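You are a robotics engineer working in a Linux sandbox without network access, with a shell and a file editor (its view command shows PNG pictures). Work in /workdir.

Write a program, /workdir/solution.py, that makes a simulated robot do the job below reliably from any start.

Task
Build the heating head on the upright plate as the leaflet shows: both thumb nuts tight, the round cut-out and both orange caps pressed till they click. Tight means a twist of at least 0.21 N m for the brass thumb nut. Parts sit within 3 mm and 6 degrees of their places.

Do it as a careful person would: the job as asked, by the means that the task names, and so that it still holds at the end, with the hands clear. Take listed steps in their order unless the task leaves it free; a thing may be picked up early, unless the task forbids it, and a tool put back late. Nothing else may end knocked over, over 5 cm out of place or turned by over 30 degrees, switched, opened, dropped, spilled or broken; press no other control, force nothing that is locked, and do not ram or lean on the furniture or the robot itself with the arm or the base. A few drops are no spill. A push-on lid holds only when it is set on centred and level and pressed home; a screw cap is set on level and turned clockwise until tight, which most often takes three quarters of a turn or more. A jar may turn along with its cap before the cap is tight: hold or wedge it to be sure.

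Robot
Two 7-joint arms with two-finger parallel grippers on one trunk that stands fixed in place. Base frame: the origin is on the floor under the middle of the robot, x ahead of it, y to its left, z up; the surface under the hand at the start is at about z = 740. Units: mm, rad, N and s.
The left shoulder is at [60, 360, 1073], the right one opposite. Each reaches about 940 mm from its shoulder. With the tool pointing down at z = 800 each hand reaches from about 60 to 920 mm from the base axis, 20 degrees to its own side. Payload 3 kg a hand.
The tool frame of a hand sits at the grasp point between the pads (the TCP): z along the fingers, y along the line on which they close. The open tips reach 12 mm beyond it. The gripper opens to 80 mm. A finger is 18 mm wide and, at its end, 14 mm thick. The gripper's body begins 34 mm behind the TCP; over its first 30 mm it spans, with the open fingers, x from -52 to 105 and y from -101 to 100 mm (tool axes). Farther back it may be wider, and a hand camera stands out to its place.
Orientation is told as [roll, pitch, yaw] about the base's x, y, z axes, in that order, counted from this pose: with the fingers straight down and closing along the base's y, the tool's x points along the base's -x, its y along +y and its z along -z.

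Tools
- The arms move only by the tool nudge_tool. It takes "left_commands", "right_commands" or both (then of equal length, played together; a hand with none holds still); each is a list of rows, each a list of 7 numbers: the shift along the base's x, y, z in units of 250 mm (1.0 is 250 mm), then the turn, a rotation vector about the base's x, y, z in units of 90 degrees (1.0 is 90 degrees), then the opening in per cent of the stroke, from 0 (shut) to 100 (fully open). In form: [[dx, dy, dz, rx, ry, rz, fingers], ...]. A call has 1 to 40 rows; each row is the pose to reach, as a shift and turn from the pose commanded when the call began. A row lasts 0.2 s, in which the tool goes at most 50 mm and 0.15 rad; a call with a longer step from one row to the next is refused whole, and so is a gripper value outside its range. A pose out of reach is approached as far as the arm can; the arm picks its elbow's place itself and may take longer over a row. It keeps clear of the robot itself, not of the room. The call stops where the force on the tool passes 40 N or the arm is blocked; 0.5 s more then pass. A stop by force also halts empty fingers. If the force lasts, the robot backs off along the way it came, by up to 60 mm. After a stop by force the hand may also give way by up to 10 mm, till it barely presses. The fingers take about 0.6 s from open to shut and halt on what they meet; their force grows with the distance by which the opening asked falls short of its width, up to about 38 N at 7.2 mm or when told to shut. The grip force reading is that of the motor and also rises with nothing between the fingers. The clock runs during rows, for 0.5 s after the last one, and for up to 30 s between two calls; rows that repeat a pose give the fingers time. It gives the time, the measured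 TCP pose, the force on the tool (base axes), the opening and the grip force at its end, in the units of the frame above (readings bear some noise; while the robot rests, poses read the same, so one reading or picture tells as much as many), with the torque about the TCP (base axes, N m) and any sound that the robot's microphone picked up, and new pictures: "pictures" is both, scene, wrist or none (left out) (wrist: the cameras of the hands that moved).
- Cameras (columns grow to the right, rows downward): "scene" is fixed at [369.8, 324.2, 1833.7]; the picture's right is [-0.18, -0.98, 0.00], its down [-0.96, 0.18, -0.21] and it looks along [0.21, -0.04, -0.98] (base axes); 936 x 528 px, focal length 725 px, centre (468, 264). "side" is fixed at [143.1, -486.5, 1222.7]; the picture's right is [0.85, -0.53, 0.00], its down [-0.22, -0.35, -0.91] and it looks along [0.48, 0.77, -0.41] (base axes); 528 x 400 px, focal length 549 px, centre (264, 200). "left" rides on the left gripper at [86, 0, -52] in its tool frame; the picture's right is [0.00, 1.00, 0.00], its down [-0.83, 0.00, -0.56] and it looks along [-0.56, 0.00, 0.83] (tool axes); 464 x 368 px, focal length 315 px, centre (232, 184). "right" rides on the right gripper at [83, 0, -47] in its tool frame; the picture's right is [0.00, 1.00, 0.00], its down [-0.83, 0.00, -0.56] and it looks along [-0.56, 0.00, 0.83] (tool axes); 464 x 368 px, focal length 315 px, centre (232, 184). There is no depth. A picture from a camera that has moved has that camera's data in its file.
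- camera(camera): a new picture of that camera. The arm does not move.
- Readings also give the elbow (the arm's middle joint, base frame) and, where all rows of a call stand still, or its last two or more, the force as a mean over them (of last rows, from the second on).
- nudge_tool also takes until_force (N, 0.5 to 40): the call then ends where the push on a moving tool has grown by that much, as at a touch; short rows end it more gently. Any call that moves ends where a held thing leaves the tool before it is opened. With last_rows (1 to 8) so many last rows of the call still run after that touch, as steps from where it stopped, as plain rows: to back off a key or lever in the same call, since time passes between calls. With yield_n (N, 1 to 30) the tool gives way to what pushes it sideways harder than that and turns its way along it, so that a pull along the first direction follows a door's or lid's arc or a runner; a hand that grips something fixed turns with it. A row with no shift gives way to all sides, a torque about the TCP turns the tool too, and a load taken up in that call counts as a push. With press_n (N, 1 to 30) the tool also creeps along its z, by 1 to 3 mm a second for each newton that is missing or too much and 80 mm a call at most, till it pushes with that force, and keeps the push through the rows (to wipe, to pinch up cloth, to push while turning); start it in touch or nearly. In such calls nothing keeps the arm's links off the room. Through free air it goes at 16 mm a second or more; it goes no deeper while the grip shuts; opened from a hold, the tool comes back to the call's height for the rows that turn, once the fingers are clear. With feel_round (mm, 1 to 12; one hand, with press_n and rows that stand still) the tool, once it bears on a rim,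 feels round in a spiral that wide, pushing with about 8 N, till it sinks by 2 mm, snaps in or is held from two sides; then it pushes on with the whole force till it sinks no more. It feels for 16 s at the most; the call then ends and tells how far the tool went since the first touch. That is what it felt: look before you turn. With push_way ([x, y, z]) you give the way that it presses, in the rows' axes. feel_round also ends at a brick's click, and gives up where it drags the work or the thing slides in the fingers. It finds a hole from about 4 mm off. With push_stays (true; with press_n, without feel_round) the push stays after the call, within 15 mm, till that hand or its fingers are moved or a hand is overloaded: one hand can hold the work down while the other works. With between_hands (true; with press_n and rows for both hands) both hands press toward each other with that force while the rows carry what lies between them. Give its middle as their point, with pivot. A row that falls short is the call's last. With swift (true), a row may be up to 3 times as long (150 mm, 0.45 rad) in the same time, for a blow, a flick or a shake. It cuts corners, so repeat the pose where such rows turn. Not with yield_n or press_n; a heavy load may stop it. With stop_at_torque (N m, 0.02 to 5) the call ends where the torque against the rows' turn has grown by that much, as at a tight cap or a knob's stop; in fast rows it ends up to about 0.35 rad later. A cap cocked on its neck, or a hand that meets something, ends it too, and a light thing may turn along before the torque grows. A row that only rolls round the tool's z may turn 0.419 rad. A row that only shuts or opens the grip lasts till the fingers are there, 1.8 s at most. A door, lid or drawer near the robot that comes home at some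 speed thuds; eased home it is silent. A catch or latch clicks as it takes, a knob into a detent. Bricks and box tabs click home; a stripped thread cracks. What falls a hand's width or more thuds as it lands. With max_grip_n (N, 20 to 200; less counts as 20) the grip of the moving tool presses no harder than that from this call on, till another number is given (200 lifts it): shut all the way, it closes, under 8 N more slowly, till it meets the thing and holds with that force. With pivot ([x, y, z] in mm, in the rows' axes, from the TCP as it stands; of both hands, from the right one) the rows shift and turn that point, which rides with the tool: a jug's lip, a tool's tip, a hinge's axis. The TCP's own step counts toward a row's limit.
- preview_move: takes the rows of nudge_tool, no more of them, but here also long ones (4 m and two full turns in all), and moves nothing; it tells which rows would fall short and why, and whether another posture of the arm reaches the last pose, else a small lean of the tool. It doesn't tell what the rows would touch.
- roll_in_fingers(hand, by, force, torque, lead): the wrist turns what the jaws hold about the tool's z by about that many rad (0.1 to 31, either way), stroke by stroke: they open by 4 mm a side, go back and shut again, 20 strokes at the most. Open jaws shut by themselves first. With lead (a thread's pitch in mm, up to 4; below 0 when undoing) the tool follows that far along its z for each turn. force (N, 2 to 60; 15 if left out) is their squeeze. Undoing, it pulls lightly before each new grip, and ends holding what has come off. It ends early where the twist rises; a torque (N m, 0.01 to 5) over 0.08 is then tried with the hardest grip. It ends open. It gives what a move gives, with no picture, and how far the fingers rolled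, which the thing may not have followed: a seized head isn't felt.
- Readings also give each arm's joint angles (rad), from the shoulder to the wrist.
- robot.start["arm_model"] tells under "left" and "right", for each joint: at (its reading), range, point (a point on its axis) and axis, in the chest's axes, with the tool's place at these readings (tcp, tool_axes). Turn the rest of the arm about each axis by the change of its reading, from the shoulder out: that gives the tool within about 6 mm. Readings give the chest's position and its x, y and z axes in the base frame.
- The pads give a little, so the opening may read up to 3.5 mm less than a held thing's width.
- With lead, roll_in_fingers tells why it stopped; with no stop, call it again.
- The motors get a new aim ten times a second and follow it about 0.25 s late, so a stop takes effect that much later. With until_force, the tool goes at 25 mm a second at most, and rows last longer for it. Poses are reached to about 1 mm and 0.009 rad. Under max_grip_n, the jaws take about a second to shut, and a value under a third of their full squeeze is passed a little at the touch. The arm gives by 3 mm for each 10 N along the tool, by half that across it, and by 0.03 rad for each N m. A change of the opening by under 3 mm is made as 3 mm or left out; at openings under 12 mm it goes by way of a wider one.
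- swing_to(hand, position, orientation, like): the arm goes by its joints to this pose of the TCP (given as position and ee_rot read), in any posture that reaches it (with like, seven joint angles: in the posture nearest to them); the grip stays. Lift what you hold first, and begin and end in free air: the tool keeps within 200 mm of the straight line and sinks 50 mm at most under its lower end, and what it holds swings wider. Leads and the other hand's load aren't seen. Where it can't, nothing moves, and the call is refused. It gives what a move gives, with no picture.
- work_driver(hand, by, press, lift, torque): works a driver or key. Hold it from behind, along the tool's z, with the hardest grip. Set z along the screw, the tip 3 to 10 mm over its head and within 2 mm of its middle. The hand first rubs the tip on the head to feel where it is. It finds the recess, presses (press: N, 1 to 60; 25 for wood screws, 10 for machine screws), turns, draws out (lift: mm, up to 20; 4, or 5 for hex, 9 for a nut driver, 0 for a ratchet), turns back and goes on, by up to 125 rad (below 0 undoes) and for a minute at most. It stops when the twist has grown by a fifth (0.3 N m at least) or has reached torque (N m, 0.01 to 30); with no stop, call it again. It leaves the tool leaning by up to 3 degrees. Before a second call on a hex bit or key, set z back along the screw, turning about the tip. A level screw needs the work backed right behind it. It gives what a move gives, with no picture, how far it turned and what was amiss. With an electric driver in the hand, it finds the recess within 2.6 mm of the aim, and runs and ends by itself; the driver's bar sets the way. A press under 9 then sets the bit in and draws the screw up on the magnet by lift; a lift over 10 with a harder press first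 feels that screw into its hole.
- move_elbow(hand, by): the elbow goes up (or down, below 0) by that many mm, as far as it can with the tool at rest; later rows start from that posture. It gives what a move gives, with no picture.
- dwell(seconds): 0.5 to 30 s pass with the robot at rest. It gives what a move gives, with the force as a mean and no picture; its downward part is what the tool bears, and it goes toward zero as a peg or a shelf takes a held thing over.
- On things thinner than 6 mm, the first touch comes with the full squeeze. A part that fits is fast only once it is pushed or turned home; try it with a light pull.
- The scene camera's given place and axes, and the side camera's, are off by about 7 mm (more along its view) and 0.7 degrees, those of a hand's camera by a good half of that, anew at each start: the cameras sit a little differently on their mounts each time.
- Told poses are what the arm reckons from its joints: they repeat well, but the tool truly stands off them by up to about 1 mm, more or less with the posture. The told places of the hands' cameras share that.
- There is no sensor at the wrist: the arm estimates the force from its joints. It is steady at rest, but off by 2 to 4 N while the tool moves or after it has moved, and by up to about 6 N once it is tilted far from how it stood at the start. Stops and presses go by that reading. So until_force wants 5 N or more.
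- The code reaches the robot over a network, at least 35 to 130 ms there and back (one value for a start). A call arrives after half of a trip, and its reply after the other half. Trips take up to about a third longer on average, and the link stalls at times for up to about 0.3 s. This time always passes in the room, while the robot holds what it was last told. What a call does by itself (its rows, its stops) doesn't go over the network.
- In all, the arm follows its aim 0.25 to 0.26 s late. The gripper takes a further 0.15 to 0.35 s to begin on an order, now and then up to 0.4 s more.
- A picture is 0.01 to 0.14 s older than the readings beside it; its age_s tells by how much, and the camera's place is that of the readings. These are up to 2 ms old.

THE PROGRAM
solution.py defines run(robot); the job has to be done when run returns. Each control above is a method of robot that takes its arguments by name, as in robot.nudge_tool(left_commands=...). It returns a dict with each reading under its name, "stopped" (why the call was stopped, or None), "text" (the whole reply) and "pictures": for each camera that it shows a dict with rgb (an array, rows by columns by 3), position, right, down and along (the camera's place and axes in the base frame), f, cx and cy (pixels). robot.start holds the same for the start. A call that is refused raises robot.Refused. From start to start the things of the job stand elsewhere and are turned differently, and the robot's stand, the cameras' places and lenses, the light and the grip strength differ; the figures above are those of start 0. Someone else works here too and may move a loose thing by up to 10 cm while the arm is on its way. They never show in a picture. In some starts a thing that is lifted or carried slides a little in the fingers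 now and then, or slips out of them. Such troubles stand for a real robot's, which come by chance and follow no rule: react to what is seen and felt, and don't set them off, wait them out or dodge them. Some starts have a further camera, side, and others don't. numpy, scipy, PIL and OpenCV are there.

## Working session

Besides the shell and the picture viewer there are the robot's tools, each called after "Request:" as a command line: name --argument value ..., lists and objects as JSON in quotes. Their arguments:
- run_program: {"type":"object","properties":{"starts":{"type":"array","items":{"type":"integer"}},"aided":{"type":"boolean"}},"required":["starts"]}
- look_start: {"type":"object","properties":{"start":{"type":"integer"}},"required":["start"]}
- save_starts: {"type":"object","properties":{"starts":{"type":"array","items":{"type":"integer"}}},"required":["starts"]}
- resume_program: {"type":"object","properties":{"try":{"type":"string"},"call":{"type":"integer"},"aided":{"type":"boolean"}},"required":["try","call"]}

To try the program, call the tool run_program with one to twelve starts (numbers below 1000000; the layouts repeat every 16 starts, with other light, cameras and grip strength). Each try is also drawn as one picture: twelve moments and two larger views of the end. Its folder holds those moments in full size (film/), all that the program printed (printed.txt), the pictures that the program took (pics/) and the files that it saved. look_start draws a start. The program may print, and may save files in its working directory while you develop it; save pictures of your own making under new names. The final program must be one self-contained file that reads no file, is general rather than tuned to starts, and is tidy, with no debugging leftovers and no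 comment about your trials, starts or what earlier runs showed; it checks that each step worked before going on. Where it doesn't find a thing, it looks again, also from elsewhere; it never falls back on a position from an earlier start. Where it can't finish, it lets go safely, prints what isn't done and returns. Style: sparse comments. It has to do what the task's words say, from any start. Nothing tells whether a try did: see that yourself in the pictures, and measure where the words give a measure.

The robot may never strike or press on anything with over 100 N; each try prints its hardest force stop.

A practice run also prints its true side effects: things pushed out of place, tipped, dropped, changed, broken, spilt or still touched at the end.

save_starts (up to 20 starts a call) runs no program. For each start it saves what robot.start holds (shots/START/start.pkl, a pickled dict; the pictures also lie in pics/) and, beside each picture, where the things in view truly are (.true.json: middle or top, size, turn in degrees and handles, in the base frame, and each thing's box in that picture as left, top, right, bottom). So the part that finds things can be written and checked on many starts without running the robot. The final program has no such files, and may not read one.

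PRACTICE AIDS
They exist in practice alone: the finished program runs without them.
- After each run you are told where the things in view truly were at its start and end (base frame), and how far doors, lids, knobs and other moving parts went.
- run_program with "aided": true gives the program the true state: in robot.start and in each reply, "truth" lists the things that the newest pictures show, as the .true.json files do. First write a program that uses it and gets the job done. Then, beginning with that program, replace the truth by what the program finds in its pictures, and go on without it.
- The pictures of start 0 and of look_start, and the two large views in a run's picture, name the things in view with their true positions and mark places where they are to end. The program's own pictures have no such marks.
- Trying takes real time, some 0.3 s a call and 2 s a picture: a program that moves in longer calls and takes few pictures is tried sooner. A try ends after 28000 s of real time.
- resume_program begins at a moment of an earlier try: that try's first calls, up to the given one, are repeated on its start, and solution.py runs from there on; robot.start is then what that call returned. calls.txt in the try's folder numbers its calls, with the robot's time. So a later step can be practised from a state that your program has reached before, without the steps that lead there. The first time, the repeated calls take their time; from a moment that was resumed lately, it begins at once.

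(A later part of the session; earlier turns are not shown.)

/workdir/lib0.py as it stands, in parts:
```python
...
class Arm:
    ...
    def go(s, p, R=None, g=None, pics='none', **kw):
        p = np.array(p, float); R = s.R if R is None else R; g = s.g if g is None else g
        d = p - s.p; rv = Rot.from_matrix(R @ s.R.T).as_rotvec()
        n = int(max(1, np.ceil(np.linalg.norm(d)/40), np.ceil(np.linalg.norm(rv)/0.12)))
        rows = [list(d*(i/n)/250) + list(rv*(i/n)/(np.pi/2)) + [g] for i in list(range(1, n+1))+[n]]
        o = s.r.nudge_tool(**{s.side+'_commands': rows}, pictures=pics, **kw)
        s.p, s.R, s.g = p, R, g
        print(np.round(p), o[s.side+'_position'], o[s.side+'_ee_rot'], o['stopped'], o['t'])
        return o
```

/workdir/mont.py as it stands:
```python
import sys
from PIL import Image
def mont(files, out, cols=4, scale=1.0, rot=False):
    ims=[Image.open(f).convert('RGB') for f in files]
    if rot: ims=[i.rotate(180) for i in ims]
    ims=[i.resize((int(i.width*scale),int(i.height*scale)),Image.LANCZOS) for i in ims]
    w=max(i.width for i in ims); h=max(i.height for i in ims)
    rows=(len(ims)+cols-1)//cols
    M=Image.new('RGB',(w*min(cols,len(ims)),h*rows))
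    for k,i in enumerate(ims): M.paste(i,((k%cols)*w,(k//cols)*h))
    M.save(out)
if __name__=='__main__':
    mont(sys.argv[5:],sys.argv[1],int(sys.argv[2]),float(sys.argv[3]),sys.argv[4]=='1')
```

Request:
run_program --starts '[0]'

```text
start 0: the program ran to its end; ended at 49 s after 28 calls; force stops 5, the hardest at 53 N; side effects: none; picture: runs/003_start0/film.png
truly, at the start (base frame, mm): hairpin heating element middle [632.0, 525.0, 804.0], turned -90.0 degrees; brass heat sensor middle [522.0, 412.0, 763.0], turned 21.0 degrees; red thermal link middle [477.0, 520.0, 758.0], turned 118.0 degrees; blue ceramic bead middle [684.0, 158.0, 746.0], turned -140.0 degrees; steel spacer middle [758.0, 261.0, 749.0], turned -62.0 degrees; white ceramic bush middle [574.0, 503.0, 775.0], turned -90.0 degrees; blue ceramic bead middle [655.0, -139.0, 746.0], turned -8.0 degrees; steel spacer middle [642.0, 156.0, 757.0], turned 92.0 degrees; white ceramic bush middle [574.0, 463.0, 775.0], turned -90.0 degrees; steel heat shield middle [722.0, 548.0, 746.0], turned -91.0 degrees; brown insulating pad middle [571.0, 252.0, 745.0], turned 95.0 degrees; black flange middle [744.0, 29.0, 746.0], turned 40.0 degrees; yellow earth tag middle [605.0, 83.0, 753.0], turned -102.0 degrees; steel washer middle [632.0, 38.0, 749.0], turned -94.0 degrees; brass thumb nut middle [507.0, -10.0, 747.0], turned -165.0 degrees; orange terminal cap middle [714.0, 417.0, 746.0], turned -75.0 degrees
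truly, at the end (base frame, mm): hairpin heating element middle [634.0, 529.0, 804.0], turned -90.0 degrees; brass heat sensor middle [522.0, 412.0, 763.0], turned 21.0 degrees; red thermal link middle [477.0, 520.0, 758.0], turned 118.0 degrees; blue ceramic bead middle [684.0, 158.0, 746.0], turned -140.0 degrees; steel spacer middle [758.0, 261.0, 749.0], turned -62.0 degrees; white ceramic bush middle [574.0, 503.0, 775.0], turned -90.0 degrees; blue ceramic bead middle [655.0, -139.0, 746.0], turned -8.0 degrees; steel spacer middle [642.0, 156.0, 757.0], turned 92.0 degrees; white ceramic bush middle [574.0, 463.0, 775.0], turned -90.0 degrees; steel heat shield middle [722.0, 548.0, 746.0], turned -91.0 degrees; brown insulating pad middle [571.0, 252.0, 745.0], turned 95.0 degrees; black flange middle [744.0, 29.0, 746.0], turned 40.0 degrees; yellow earth tag middle [605.0, 83.0, 753.0], turned -102.0 degrees; steel washer middle [632.0, 38.0, 749.0], turned -94.0 degrees; brass thumb nut middle [507.0, -10.0, 747.0], turned -165.0 degrees; orange terminal cap middle [714.0, 417.0, 746.0], turned -75.0 degrees
850. 290. 860.] [843.2, 293.3, 865.9] [0.002, -0.333, -0.005] None 6.5
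[850. 370. 860.] [843.1, 373.8, 866.0] [0.0, -0.333, -0.005] None 7.9
[850. 480. 860.] [843.2, 483.8, 865.3] [0.0, -0.331, -0.005] None 9.4
[890. 290. 930.] [883.1, 293.1, 936.1] [0.002, -0.333, -0.005] None 11.4
[890. 380. 930.] [883.3, 383.4, 935.9] [0.0, -0.333, -0.005] None 12.9
[ 930.  370. 1000.] [923.0, 372.9, 1005.4] [0.002, -0.332, -0.005] None 14.6
[ 930.  290. 1000.] [920.7, 293.7, 1006.0] [0.002, -0.335, -0.005] None 16.1
[ 700.  300. 1000.] [693.1, 303.2, 1006.7] [0.004, 0.014, -0.005] None 18.4
[700. 290. 930.] [692.8, 293.7, 935.8] [0.004, 0.016, -0.005] None 19.6
[680. 290. 900.] [673.2, 293.3, 906.1] [0.004, 0.016, -0.005] None 20.7
[620. 290. 900.] [613.2, 293.0, 906.2] [0.0, 0.014, 0.002] None 22.0
[660. 500. 900.] [653.0, 503.4, 906.2] [-0.002, 0.018, 0.0] None 24.0
[600. 490. 830.] [593.6, 493.9, 835.9] [0.0, 0.016, 0.0] None 25.5
[650. 100. 810.] [618.5, 343.2, 841.4] [-0.038, -0.03, 0.061] stopped in row 6 (left hand): the force on the tool passed its limit at 53 N (the readings are from after the stop); the commanded pose is now the measured one 28.0
[660.  50. 800.] [620.1, 336.2, 842.4] [-0.066, -0.053, 0.11] stopped in row 3 (left hand): the force on the tool passed its limit at 46 N (the readings are from after the stop); the commanded pose is now the measured one 29.6
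[780.  30. 810.] [631.7, 337.6, 843.8] [-0.073, -0.051, 0.113] stopped in row 2 (left hand): the force on the tool passed its limit at 40 N (the readings are from after the stop); the commanded pose is now the measured one 30.7
[560.   0. 800.] [412.2, 308.4, 832.7] [-0.066, -0.051, 0.115] None 32.8
[540. 300. 900.] [392.2, 608.7, 933.4] [-0.066, -0.049, 0.115] None 35.4
[540. 412. 810.] [392.5, 721.3, 842.9] [-0.066, -0.049, 0.115] None 37.0
[500. 520. 810.] [352.7, 829.0, 843.1] [-0.066, -0.049, 0.113] None 38.6
[580. 650. 790.] [426.1, 945.6, 828.5] [-0.05, -0.05, 0.115] stopped in row 5 (left hand): the force on the tool passed its limit at 40 N (the readings are from after the stop); the commanded pose is now the measured one 40.3
[570. 650. 765.] [415.3, 946.0, 799.4] [-0.065, -0.044, 0.117] None 41.9
[570. 650. 950.] [414.6, 945.7, 985.0] [-0.065, -0.044, 0.117] None 43.8
[750. 550. 950.] [594.5, 846.0, 984.4] [-0.065, -0.042, 0.117] None 46.0
[750. 550. 800.] [594.8, 846.2, 833.9] [-0.065, -0.042, 0.117] None 47.6
[740. 420. 800.] [584.6, 715.8, 834.9] [-0.065, -0.044, 0.117] None 49.3
```

```bash
cd /workdir; P=runs/003_start0/pics; head -5 runs/003_start0/printed.txt; python3 mont.py v/a.png 4 1 1 $(ls $P/*left.png | sed -n 2,13p)
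```

```text
[ 600.  350. 1100.] [600.4, 349.8, 1100.4] [0.0, 0.0, 0.0] None 2.2
[850. 215. 860.] [843.0, 219.0, 866.1] [0.0, -0.333, -0.005] stopped in row 11 (left hand): the force on the tool passed its limit at 40 N (the readings are from after the stop); the commanded pose is now the measured one 5.0
[850. 290. 860.] [843.2, 293.3, 865.9] [0.002, -0.333, -0.005] None 6.5
[850. 370. 860.] [843.1, 373.8, 866.0] [0.0, -0.333, -0.005] None 7.9
[850. 480. 860.] [843.2, 483.8, 865.3] [0.0, -0.331, -0.005] None 9.4
```

View /workdir/v/a.png

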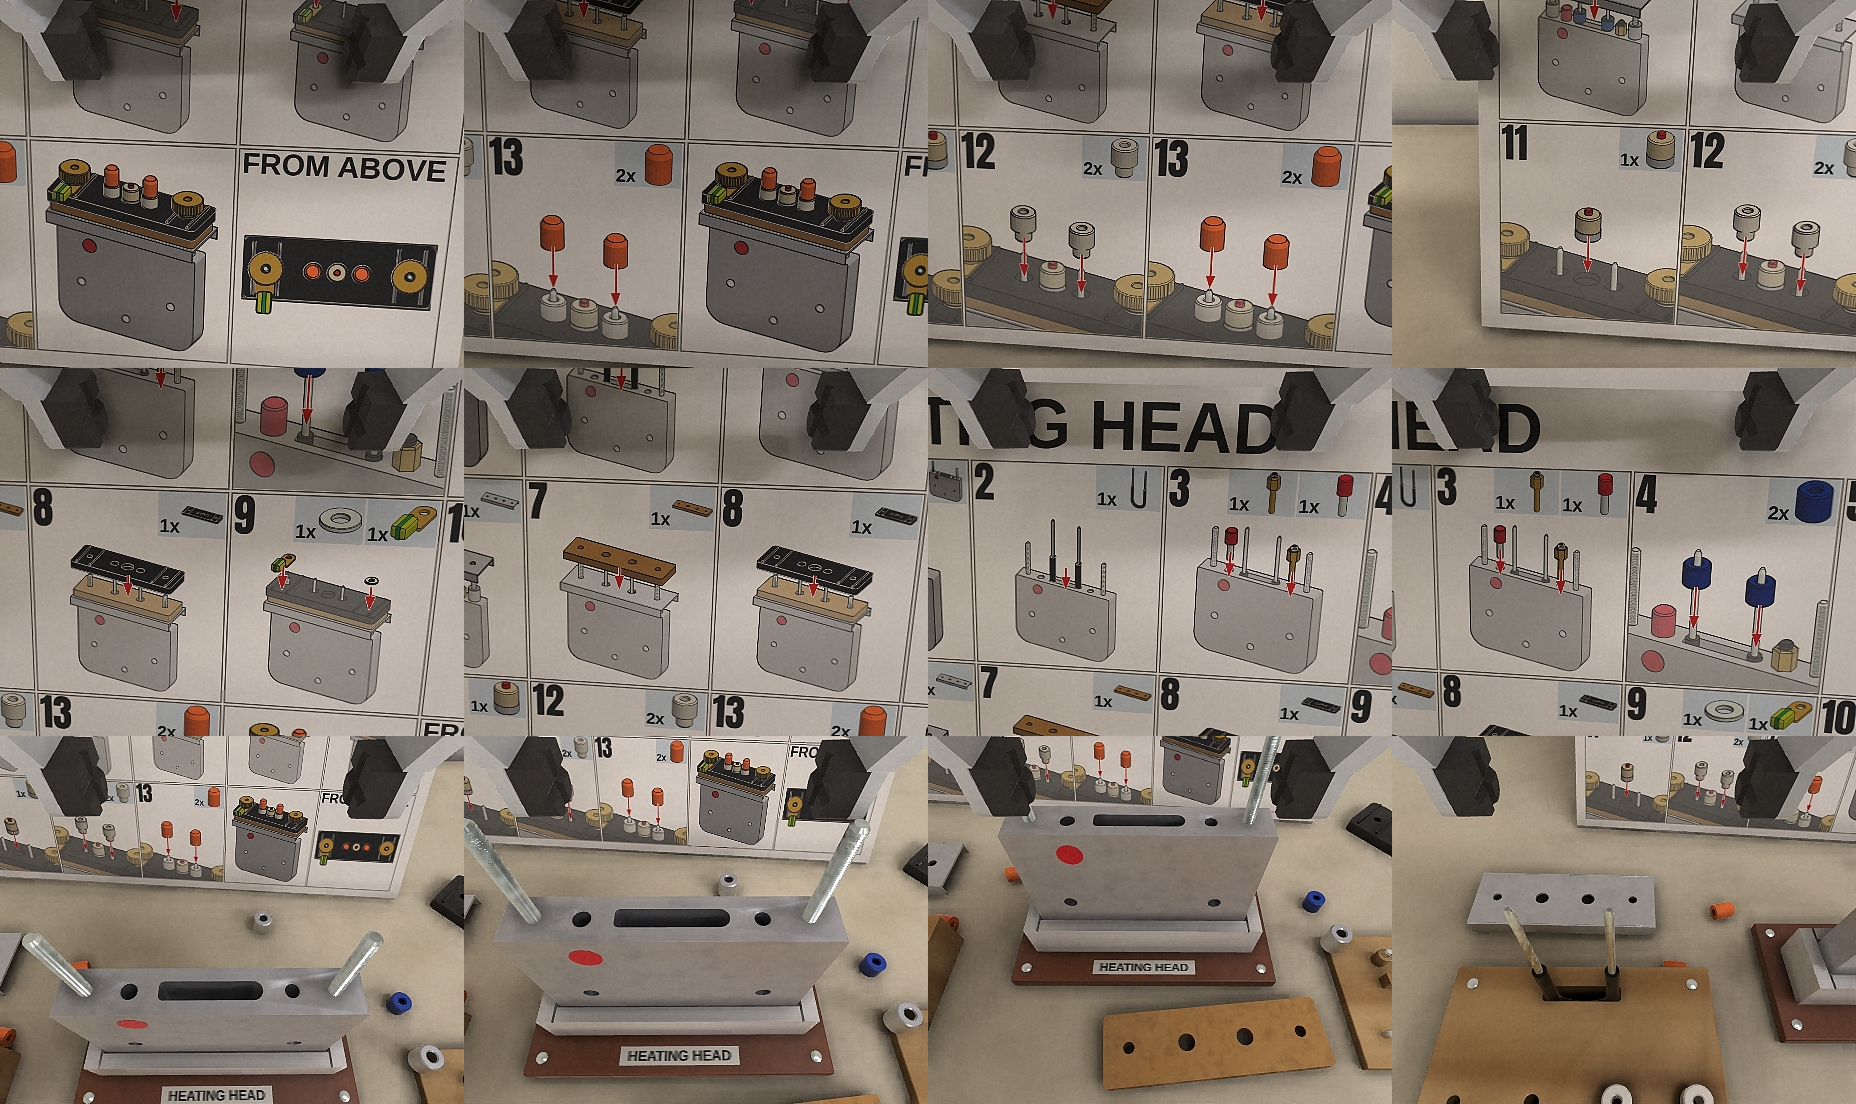

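Request:
look_start --start 5

```text
t: 0.0
left_position: [342.7, 436.8, 1111.6]
left_ee_rot: [0.0, 0.0, -0.002]
left_wrist_force: [0.0, 0.0, 0.0]
left_wrist_torque: [0.0, 0.0, 0.0]
left_width: 80.0
left_grasp_force: 0.2
left_joint angles: [-0.227, -0.867, -0.031, 2.704, -0.026, 1.304, -0.241]
left_elbow: [-123.0, 320.8, 1340.1]
right_position: [484.6, 21.8, 1064.9]
right_ee_rot: [0.0, 0.0, 0.0]
right_wrist_force: [0.0, 0.0, 0.0]
right_wrist_torque: [0.0, 0.0, 0.0]
right_width: 80.0
right_grasp_force: 0.0
right_joint angles: [0.649, 0.077, 0.086, 1.99, -0.007, 1.075, 0.738]
right_elbow: [139.9, -290.1, 1382.2]
chest position: [0.0, 0.0, 1073.0]
chest axes: [[1.0, -0.0002, 0.0], [0.0002, 1.0, 0.0], [0.0, 0.0, 1.0]]
pictures: runs/004_start5/pics/000_scene.png, runs/004_start5/pics/000_right.png, runs/004_start5/pics/000_left.png, runs/004_start5/pics/000_side.png
```

View /workdir/runs/003_start0/film.png

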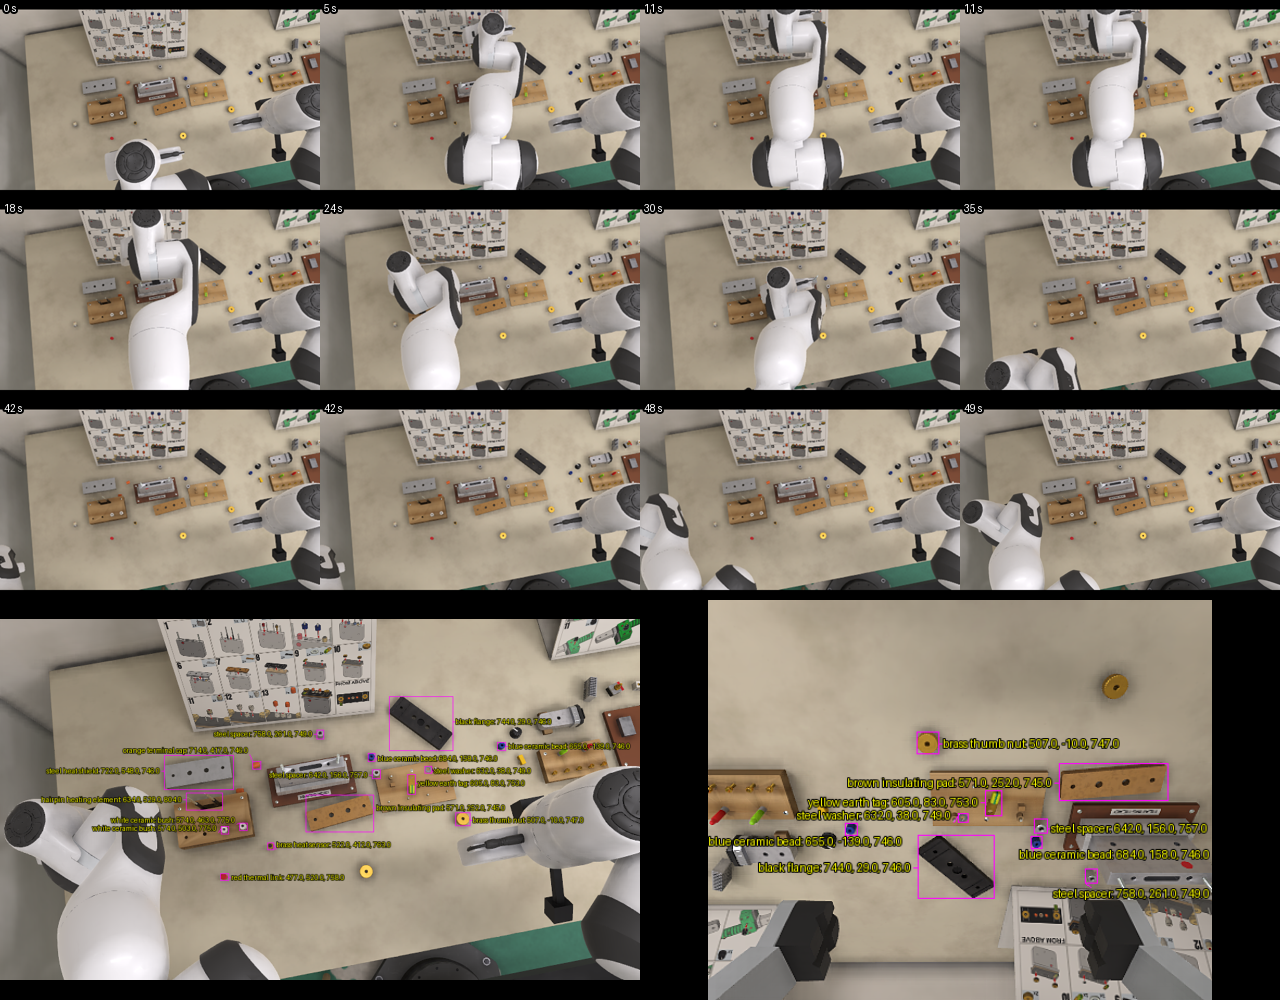

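```bash
cd /workdir; df -h . | tail -1; which gcc cc g++ clang; pip list 2>/dev/null | head -40; lscpu | grep -E "Model name|Flags" | cut -c1-600; du -sh runs/*; python3 - <<'EOF'
import pickle,numpy as np
for s in range(0,16,3):
    d=pickle.load(open(f'shots/{s}/start.pkl','rb'))
    for side in ('left','right'):
        m=d['arm_model'][side]; R=np.array(m['tool_axes']); C=np.array(d['chest axes']).T
        R=C@R.T; p=np.array(d[side+'_position']); c=d['pictures'][side]
        print(s,side,np.round(R.T@(c['position']-p),2),np.round(R.T@c['right'],4),np.round(R.T@c['along'],4))
EOF
```

```text
/dev/vda        252G  1.5G   80G   2% /
9.0M	runs/002_start0
12M	runs/003_start0
1.5M	runs/004_start5
0 left [ 86.01  -0.15 -50.68] [-4.e-04  1.e+00  1.e-04] [-5.621e-01 -3.000e-04  8.271e-01]
0 right [ 82.19  -0.12 -47.42] [-4.e-04  1.e+00  1.e-04] [-5.618e-01 -3.000e-04  8.273e-01]
3 left [ 86.34  -0.11 -50.33] [1.7e-03 1.0e+00 8.0e-04] [-5.624e-01  3.000e-04  8.270e-01]
3 right [ 87.01   0.22 -51.48] [1.6e-03 1.0e+00 6.0e-04] [-5.621e-01  4.000e-04  8.271e-01]
6 left [ 86.16  -0.38 -50.1 ] [ 7.e-04  1.e+00 -2.e-04] [-5.630e-01  6.000e-04  8.264e-01]
6 right [ 85.74  -0.37 -52.34] [8.e-04 1.e+00 2.e-04] [-5.626e-01  2.000e-04  8.267e-01]
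9 left [ 86.78   0.19 -50.4 ] [-4.e-04  1.e+00  5.e-04] [-5.620e-01 -6.000e-04  8.271e-01]
9 right [ 87.     0.27 -52.7 ] [-4.e-04  1.e+00  3.e-04] [-5.621e-01 -4.000e-04  8.270e-01]
12 left [ 86.3   -0.19 -50.11] [1.e-04 1.e+00 3.e-04] [-5.634e-01 -2.000e-04  8.263e-01]
12 right [ 85.65  -0.1  -52.31] [-3.e-04  1.e+00  6.e-04] [-5.632e-01 -7.000e-04  8.263e-01]
15 left [ 86.48   0.36 -50.33] [ 3.0e-04  1.0e+00 -1.4e-03] [-0.5618  0.0012  0.8272]
15 right [ 86.74   0.17 -52.44] [ 7.0e-04  1.0e+00 -1.6e-03] [-0.5616  0.0017  0.8274]which: no gcc in (/usr/local/sbin:/usr/local/bin:/usr/sbin:/usr/bin:/sbin:/bin)
which: no cc in (/usr/local/sbin:/usr/local/bin:/usr/sbin:/usr/bin:/sbin:/bin)
which: no g++ in (/usr/local/sbin:/usr/local/bin:/usr/sbin:/usr/bin:/sbin:/bin)
which: no clang in (/usr/local/sbin:/usr/local/bin:/usr/sbin:/usr/bin:/sbin:/bin)
bash: lscpu: command not found
```

View /workdir/v/a.png

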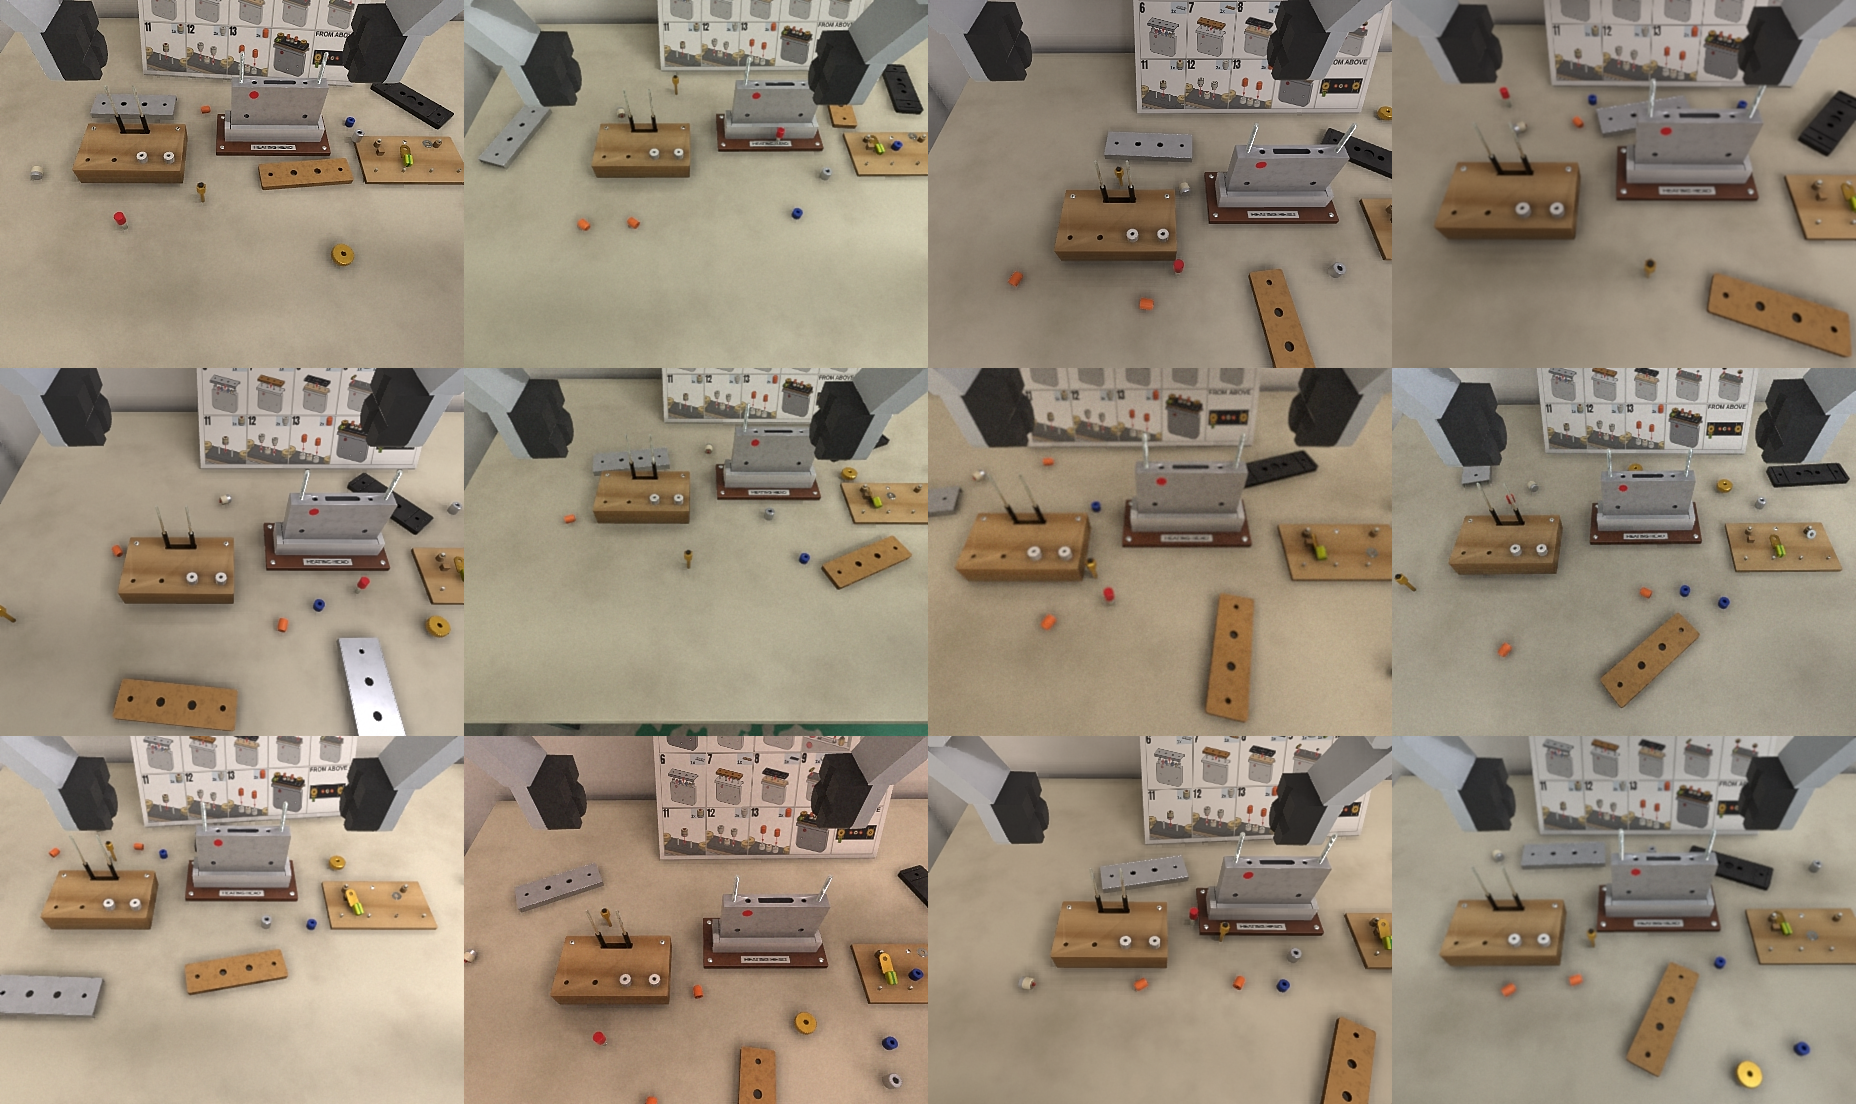

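```bash
cd /workdir; mkdir -p src dev; cat > dev/lib.py <<'EOF'
import os, sys, time, pickle
import numpy as np, cv2
from scipy.spatial.transform import Rotation as Rot
R0 = np.diag([-1.0, 1.0, -1.0])
def toolR(rpy): return Rot.from_euler('xyz', rpy).as_matrix() @ R0
CAM = np.array([86.5, 0, -51.0])
ALONG = np.array([-0.562, 0, 0.827])
LOG = []
class Arm:
    def __init__(s, robot, side):
        s.r, s.side = robot, side
        s.p = np.array(robot.start[side+'_position']); s.R = toolR(robot.start[side+'_ee_rot']); s.g = robot.start[side+'_width']/0.8
        s.o = robot.start
    def go(s, p=None, R=None, g=None, hold=0, step=45, verbose=False, **kw):
        p = s.p if p is None else np.array(p, float); R = s.R if R is None else R; g = s.g if g is None else g
        d = p - s.p; rv = Rot.from_matrix(R @ s.R.T).as_rotvec()
        n = int(max(1, np.ceil(np.linalg.norm(d)/step), np.ceil(np.linalg.norm(rv)/0.14)))
        rows = [list(d*(i/n)/250) + list(rv*(i/n)/(np.pi/2)) + [g] for i in list(range(1, n+1))+[n]*hold]
        t=time.time()
        o = s.r.nudge_tool(**{s.side+'_commands': rows}, **kw)
        s.p, s.R, s.g, s.o = p, R, g, o
        if o['stopped']:
            s.p = np.array(o[s.side+'_position']); s.R = toolR(o[s.side+'_ee_rot'])
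        if o['stopped'] or verbose:
            print(np.round(p,1), o[s.side+'_position'], o[s.side+'_ee_rot'], o[s.side+'_wrist_force'], o[s.side+'_width'], o['stopped'], o['t'], len(rows), round(time.time()-t,2))
        return o
    def snap(s, name):
        t=time.time()
        o = s.r.camera(camera=s.side)
        pic = dict(o['pictures'][s.side])
        ok, png = cv2.imencode('.png', pic.pop('rgb')[..., ::-1]); pic['png'] = png.tobytes()
        pic.update(name=name, side=s.side, cmd=(s.p.copy(), s.R.copy()), reading={k:v for k,v in o.items() if k not in('pictures','text')}, last={k:v for k,v in s.o.items() if k not in('pictures','text')})
        LOG.append(pic)
        return time.time()-t
    def view(s, target, dist, yaw, tilt=0.0):
        R = Rot.from_euler('z', np.radians(yaw)).as_matrix() @ toolR([0, np.radians(tilt), 0])
        return np.array(target, float) - R @ (ALONG*dist + CAM), R
    def hop(s, p, R, z=960):
        if np.linalg.norm(p[:2]-s.p[:2]) > 5 or not np.allclose(R, s.R, atol=.05):
            if s.p[2] < z: s.go([s.p[0], s.p[1], z])
            a = Rot.from_matrix(s.R @ R0).as_euler('ZYX')[0]; b = Rot.from_matrix(R @ R0).as_euler('ZYX')[0]
            if a > 2.1: a -= 2*np.pi
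            if b > 2.1: b -= 2*np.pi
            if abs(a-b) > 2.5: s.go(None, toolR([0, 0, (a+b)/2]))
            s.go([p[0], p[1], max(z, p[2])], R)
        return s.go(p, R, hold=1)
def dump(): pickle.dump(LOG, open('log.pkl', 'wb'))
def load(run):
    L = pickle.load(open(f'/workdir/runs/{run}/log.pkl', 'rb'))
    for p in L: p['rgb'] = cv2.imdecode(np.frombuffer(p['png'], np.uint8), 1)[..., ::-1].copy()
    return L
def sheet(ims, out, cols=4, scale=1, rot=True, labels=None):
    ims = [cv2.resize(np.ascontiguousarray(i[::-1, ::-1] if rot else i), None, fx=scale, fy=scale, interpolation=cv2.INTER_CUBIC) for i in ims]
    h = max(i.shape[0] for i in ims); w = max(i.shape[1] for i in ims)
    M = np.zeros((h*((len(ims)+cols-1)//cols), w*min(cols, len(ims)), 3), np.uint8)
    for k, i in enumerate(ims):
        if labels: cv2.putText(i, str(labels[k]), (3, i.shape[0]-5), 0, .45, (255, 0, 255), 1, cv2.LINE_AA)
        M[k//cols*h:k//cols*h+i.shape[0], k%cols*w:k%cols*w+i.shape[1]] = i
    cv2.imwrite(out, M[..., ::-1])
EOF
cat > solution.py <<'EOF'
import sys; sys.path.insert(0,'/workdir/dev')
from lib import *
def run(robot):
    t0=time.time()
    L = Arm(robot, 'left'); Rr = Arm(robot,'right')
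    Rr.go([350,-350,1100], verbose=True)
    L.go([450,350,950], verbose=True)
    for g in (100,80,60,40,20,10,0):
        L.go(g=g, hold=4, verbose=True); print(L.snap(f'fing{g}'))
    L.go(g=100, hold=3)
    P=[632,295,845]
    for yaw,tilt,d in ((0,0,200),(0,0,170),(0,25,180),(0,-20,200),(45,0,190),(90,0,210),(90,25,200),(-45,0,190),(-90,0,210),(-90,25,200),(-135,0,200),(-180,0,190),(-180,30,190)):
        p,R=L.view(P,d,yaw,tilt); p[2]=max(p[2],915); L.hop(p,R,z=930); L.snap(f'plate{yaw}_{tilt}_{d}')
    for name,P,views in (('board',[615,80,750],((0,0,140),(0,30,130),(0,30,200),(90,0,150))),
                         ('flange',[744,29,750],((0,0,140),(0,25,150))),
                         ('nut',[507,-10,748],((0,0,105),(0,30,105),(0,-25,130))),
                         ('bead',[655,-139,748],((0,0,105),(0,30,105),(0,-25,130))),
                         ('pad',[571,252,748],((0,0,200),)),
                         ('link',[477,520,758],((0,0,130),(0,-25,150))),
                         ('sensor',[522,412,763],((0,0,130),(0,-25,150))),
                         ('cutout',[555,660,748],((0,0,110),(0,30,110),(-90,0,110),(-180,0,110))),
                         ('rack',[574,490,780],((0,0,190),(0,-25,190))),
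                         ('shield',[722,548,748],((-90,0,230),(-180,30,220))),
                         ):
        for yaw,tilt,d in views:
            p,R=L.view(P,d,yaw,tilt); 
            if np.linalg.norm(p-L.p)<120 and np.allclose(R[:,1],L.R[:,1],atol=.05): L.go(p,R,hold=1)
            else: L.hop(p,R,z=930)
            L.snap(f'{name}{yaw}_{tilt}_{d}')
    dump(); print(time.time()-t0, L.o['t'])
EOF
```

```text
(no output)
```

Request:
run_program --starts '[0]'

```text
start 0: the program ran to its end; ended at 168 s after 135 calls; force stops 0; side effects: none; picture: runs/005_start0/film.png
truly, at the start (base frame, mm): hairpin heating element middle [632.0, 525.0, 804.0], turned -90.0 degrees; brass heat sensor middle [522.0, 412.0, 763.0], turned 21.0 degrees; red thermal link middle [477.0, 520.0, 758.0], turned 118.0 degrees; blue ceramic bead middle [684.0, 158.0, 746.0], turned -140.0 degrees; steel spacer middle [758.0, 261.0, 749.0], turned -62.0 degrees; white ceramic bush middle [574.0, 503.0, 775.0], turned -90.0 degrees; blue ceramic bead middle [655.0, -139.0, 746.0], turned -8.0 degrees; steel spacer middle [642.0, 156.0, 757.0], turned 92.0 degrees; white ceramic bush middle [574.0, 463.0, 775.0], turned -90.0 degrees; steel heat shield middle [722.0, 548.0, 746.0], turned -91.0 degrees; brown insulating pad middle [571.0, 252.0, 745.0], turned 95.0 degrees; black flange middle [744.0, 29.0, 746.0], turned 40.0 degrees; yellow earth tag middle [605.0, 83.0, 753.0], turned -102.0 degrees; steel washer middle [632.0, 38.0, 749.0], turned -94.0 degrees; brass thumb nut middle [507.0, -10.0, 747.0], turned -165.0 degrees; orange terminal cap middle [714.0, 417.0, 746.0], turned -75.0 degrees
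truly, at the end (base frame, mm): hairpin heating element middle [632.0, 525.0, 804.0], turned -90.0 degrees; brass heat sensor middle [522.0, 412.0, 763.0], turned 21.0 degrees; red thermal link middle [477.0, 520.0, 758.0], turned 118.0 degrees; blue ceramic bead middle [684.0, 158.0, 746.0], turned -140.0 degrees; steel spacer middle [758.0, 261.0, 749.0], turned -62.0 degrees; white ceramic bush middle [574.0, 503.0, 775.0], turned -90.0 degrees; blue ceramic bead middle [655.0, -139.0, 746.0], turned -8.0 degrees; steel spacer middle [642.0, 156.0, 757.0], turned 92.0 degrees; white ceramic bush middle [574.0, 463.0, 775.0], turned -90.0 degrees; steel heat shield middle [722.0, 548.0, 746.0], turned -91.0 degrees; brown insulating pad middle [571.0, 252.0, 745.0], turned 95.0 degrees; black flange middle [744.0, 29.0, 746.0], turned 40.0 degrees; yellow earth tag middle [585.0, 62.0, 753.0], turned -87.0 degrees; steel washer middle [632.0, 38.0, 749.0], turned -94.0 degrees; brass thumb nut middle [507.0, -10.0, 747.0], turned -165.0 degrees; orange terminal cap middle [714.0, 417.0, 746.0], turned -75.0 degrees
[ 350. -350. 1100.] [349.7, -349.4, 1099.9] [0.005, -0.002, 0.0] [1.6, 0.1, -0.6] 80.0 None 2.4 9 2.05
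[450. 350. 950.] [449.6, 349.8, 950.2] [0.0, 0.004, 0.0] [-0.4, -1.8, 0.3] 80.0 None 3.9 4 1.24
[450. 350. 950.] [449.8, 349.8, 950.0] [0.0, 0.0, 0.002] [0.0, -2.0, -0.5] 80.0 None 5.5 5 1.31
1.1501684188842773
[450. 350. 950.] [449.8, 349.8, 950.0] [0.0, 0.0, 0.002] [-0.1, -1.9, -0.4] 64.0 None 7.8 5 1.32
0.6882741451263428
[450. 350. 950.] [449.8, 349.8, 950.0] [0.0, 0.0, 0.002] [-0.1, -1.9, -0.3] 48.0 None 10.0 5 1.43
0.7224001884460449
[450. 350. 950.] [449.8, 349.8, 950.0] [0.0, 0.0, 0.002] [-0.1, -2.0, -0.3] 32.0 None 12.0 5 1.27
1.0846405029296875
[450. 350. 950.] [449.8, 349.8, 950.0] [0.0, 0.0, 0.002] [0.0, -2.0, -0.4] 16.0 None 14.0 5 1.57
0.7224769592285156
[450. 350. 950.] [449.8, 349.8, 950.0] [0.0, 0.0, 0.002] [0.0, -2.0, -0.4] 8.2 None 16.2 5 2.13
0.7440536022186279
[450. 350. 950.] [449.8, 349.8, 950.0] [0.0, 0.0, 0.002] [0.0, -1.9, -0.4] 0.0 None 18.4 5 1.49
0.9846510887145996
162.5713062286377 168.2
```

```bash
cd /workdir; python3 - <<'EOF'
import sys; sys.path.insert(0,'dev')
from lib import *
L=load('005_start0')
sheet([p['rgb'] for p in L[20:]][:12],'v/a.png',labels=[p['name'] for p in L[20:]])
sheet([p['rgb'] for p in L[32:]][:12],'v/b.png',labels=[p['name'] for p in L[32:]])
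print(len(L)); p=L[8]; print({k:v for k,v in p.items() if k not in('rgb','png','last')})
EOF
```

```text
45
{'position': array([536.3, 295.3, 985.3]), 'right': array([-9.e-04,  1.e+00,  1.e-04]), 'down': array([8.273e-01, 6.000e-04, 5.617e-01]), 'along': array([ 5.617e-01,  7.000e-04, -8.273e-01]), 'f': 314.7, 'cx': 232.0, 'cy': 184.0, 'age_s': 0.031, 'name': 'plate0_0_170', 'side': 'left', 'cmd': (array([622.96, 295.  , 934.59]), array([[-1.,  0.,  0.],
       [ 0.,  1.,  0.],
       [ 0.,  0., -1.]])), 'reading': {'stopped': None, 'taken': ''}}
```

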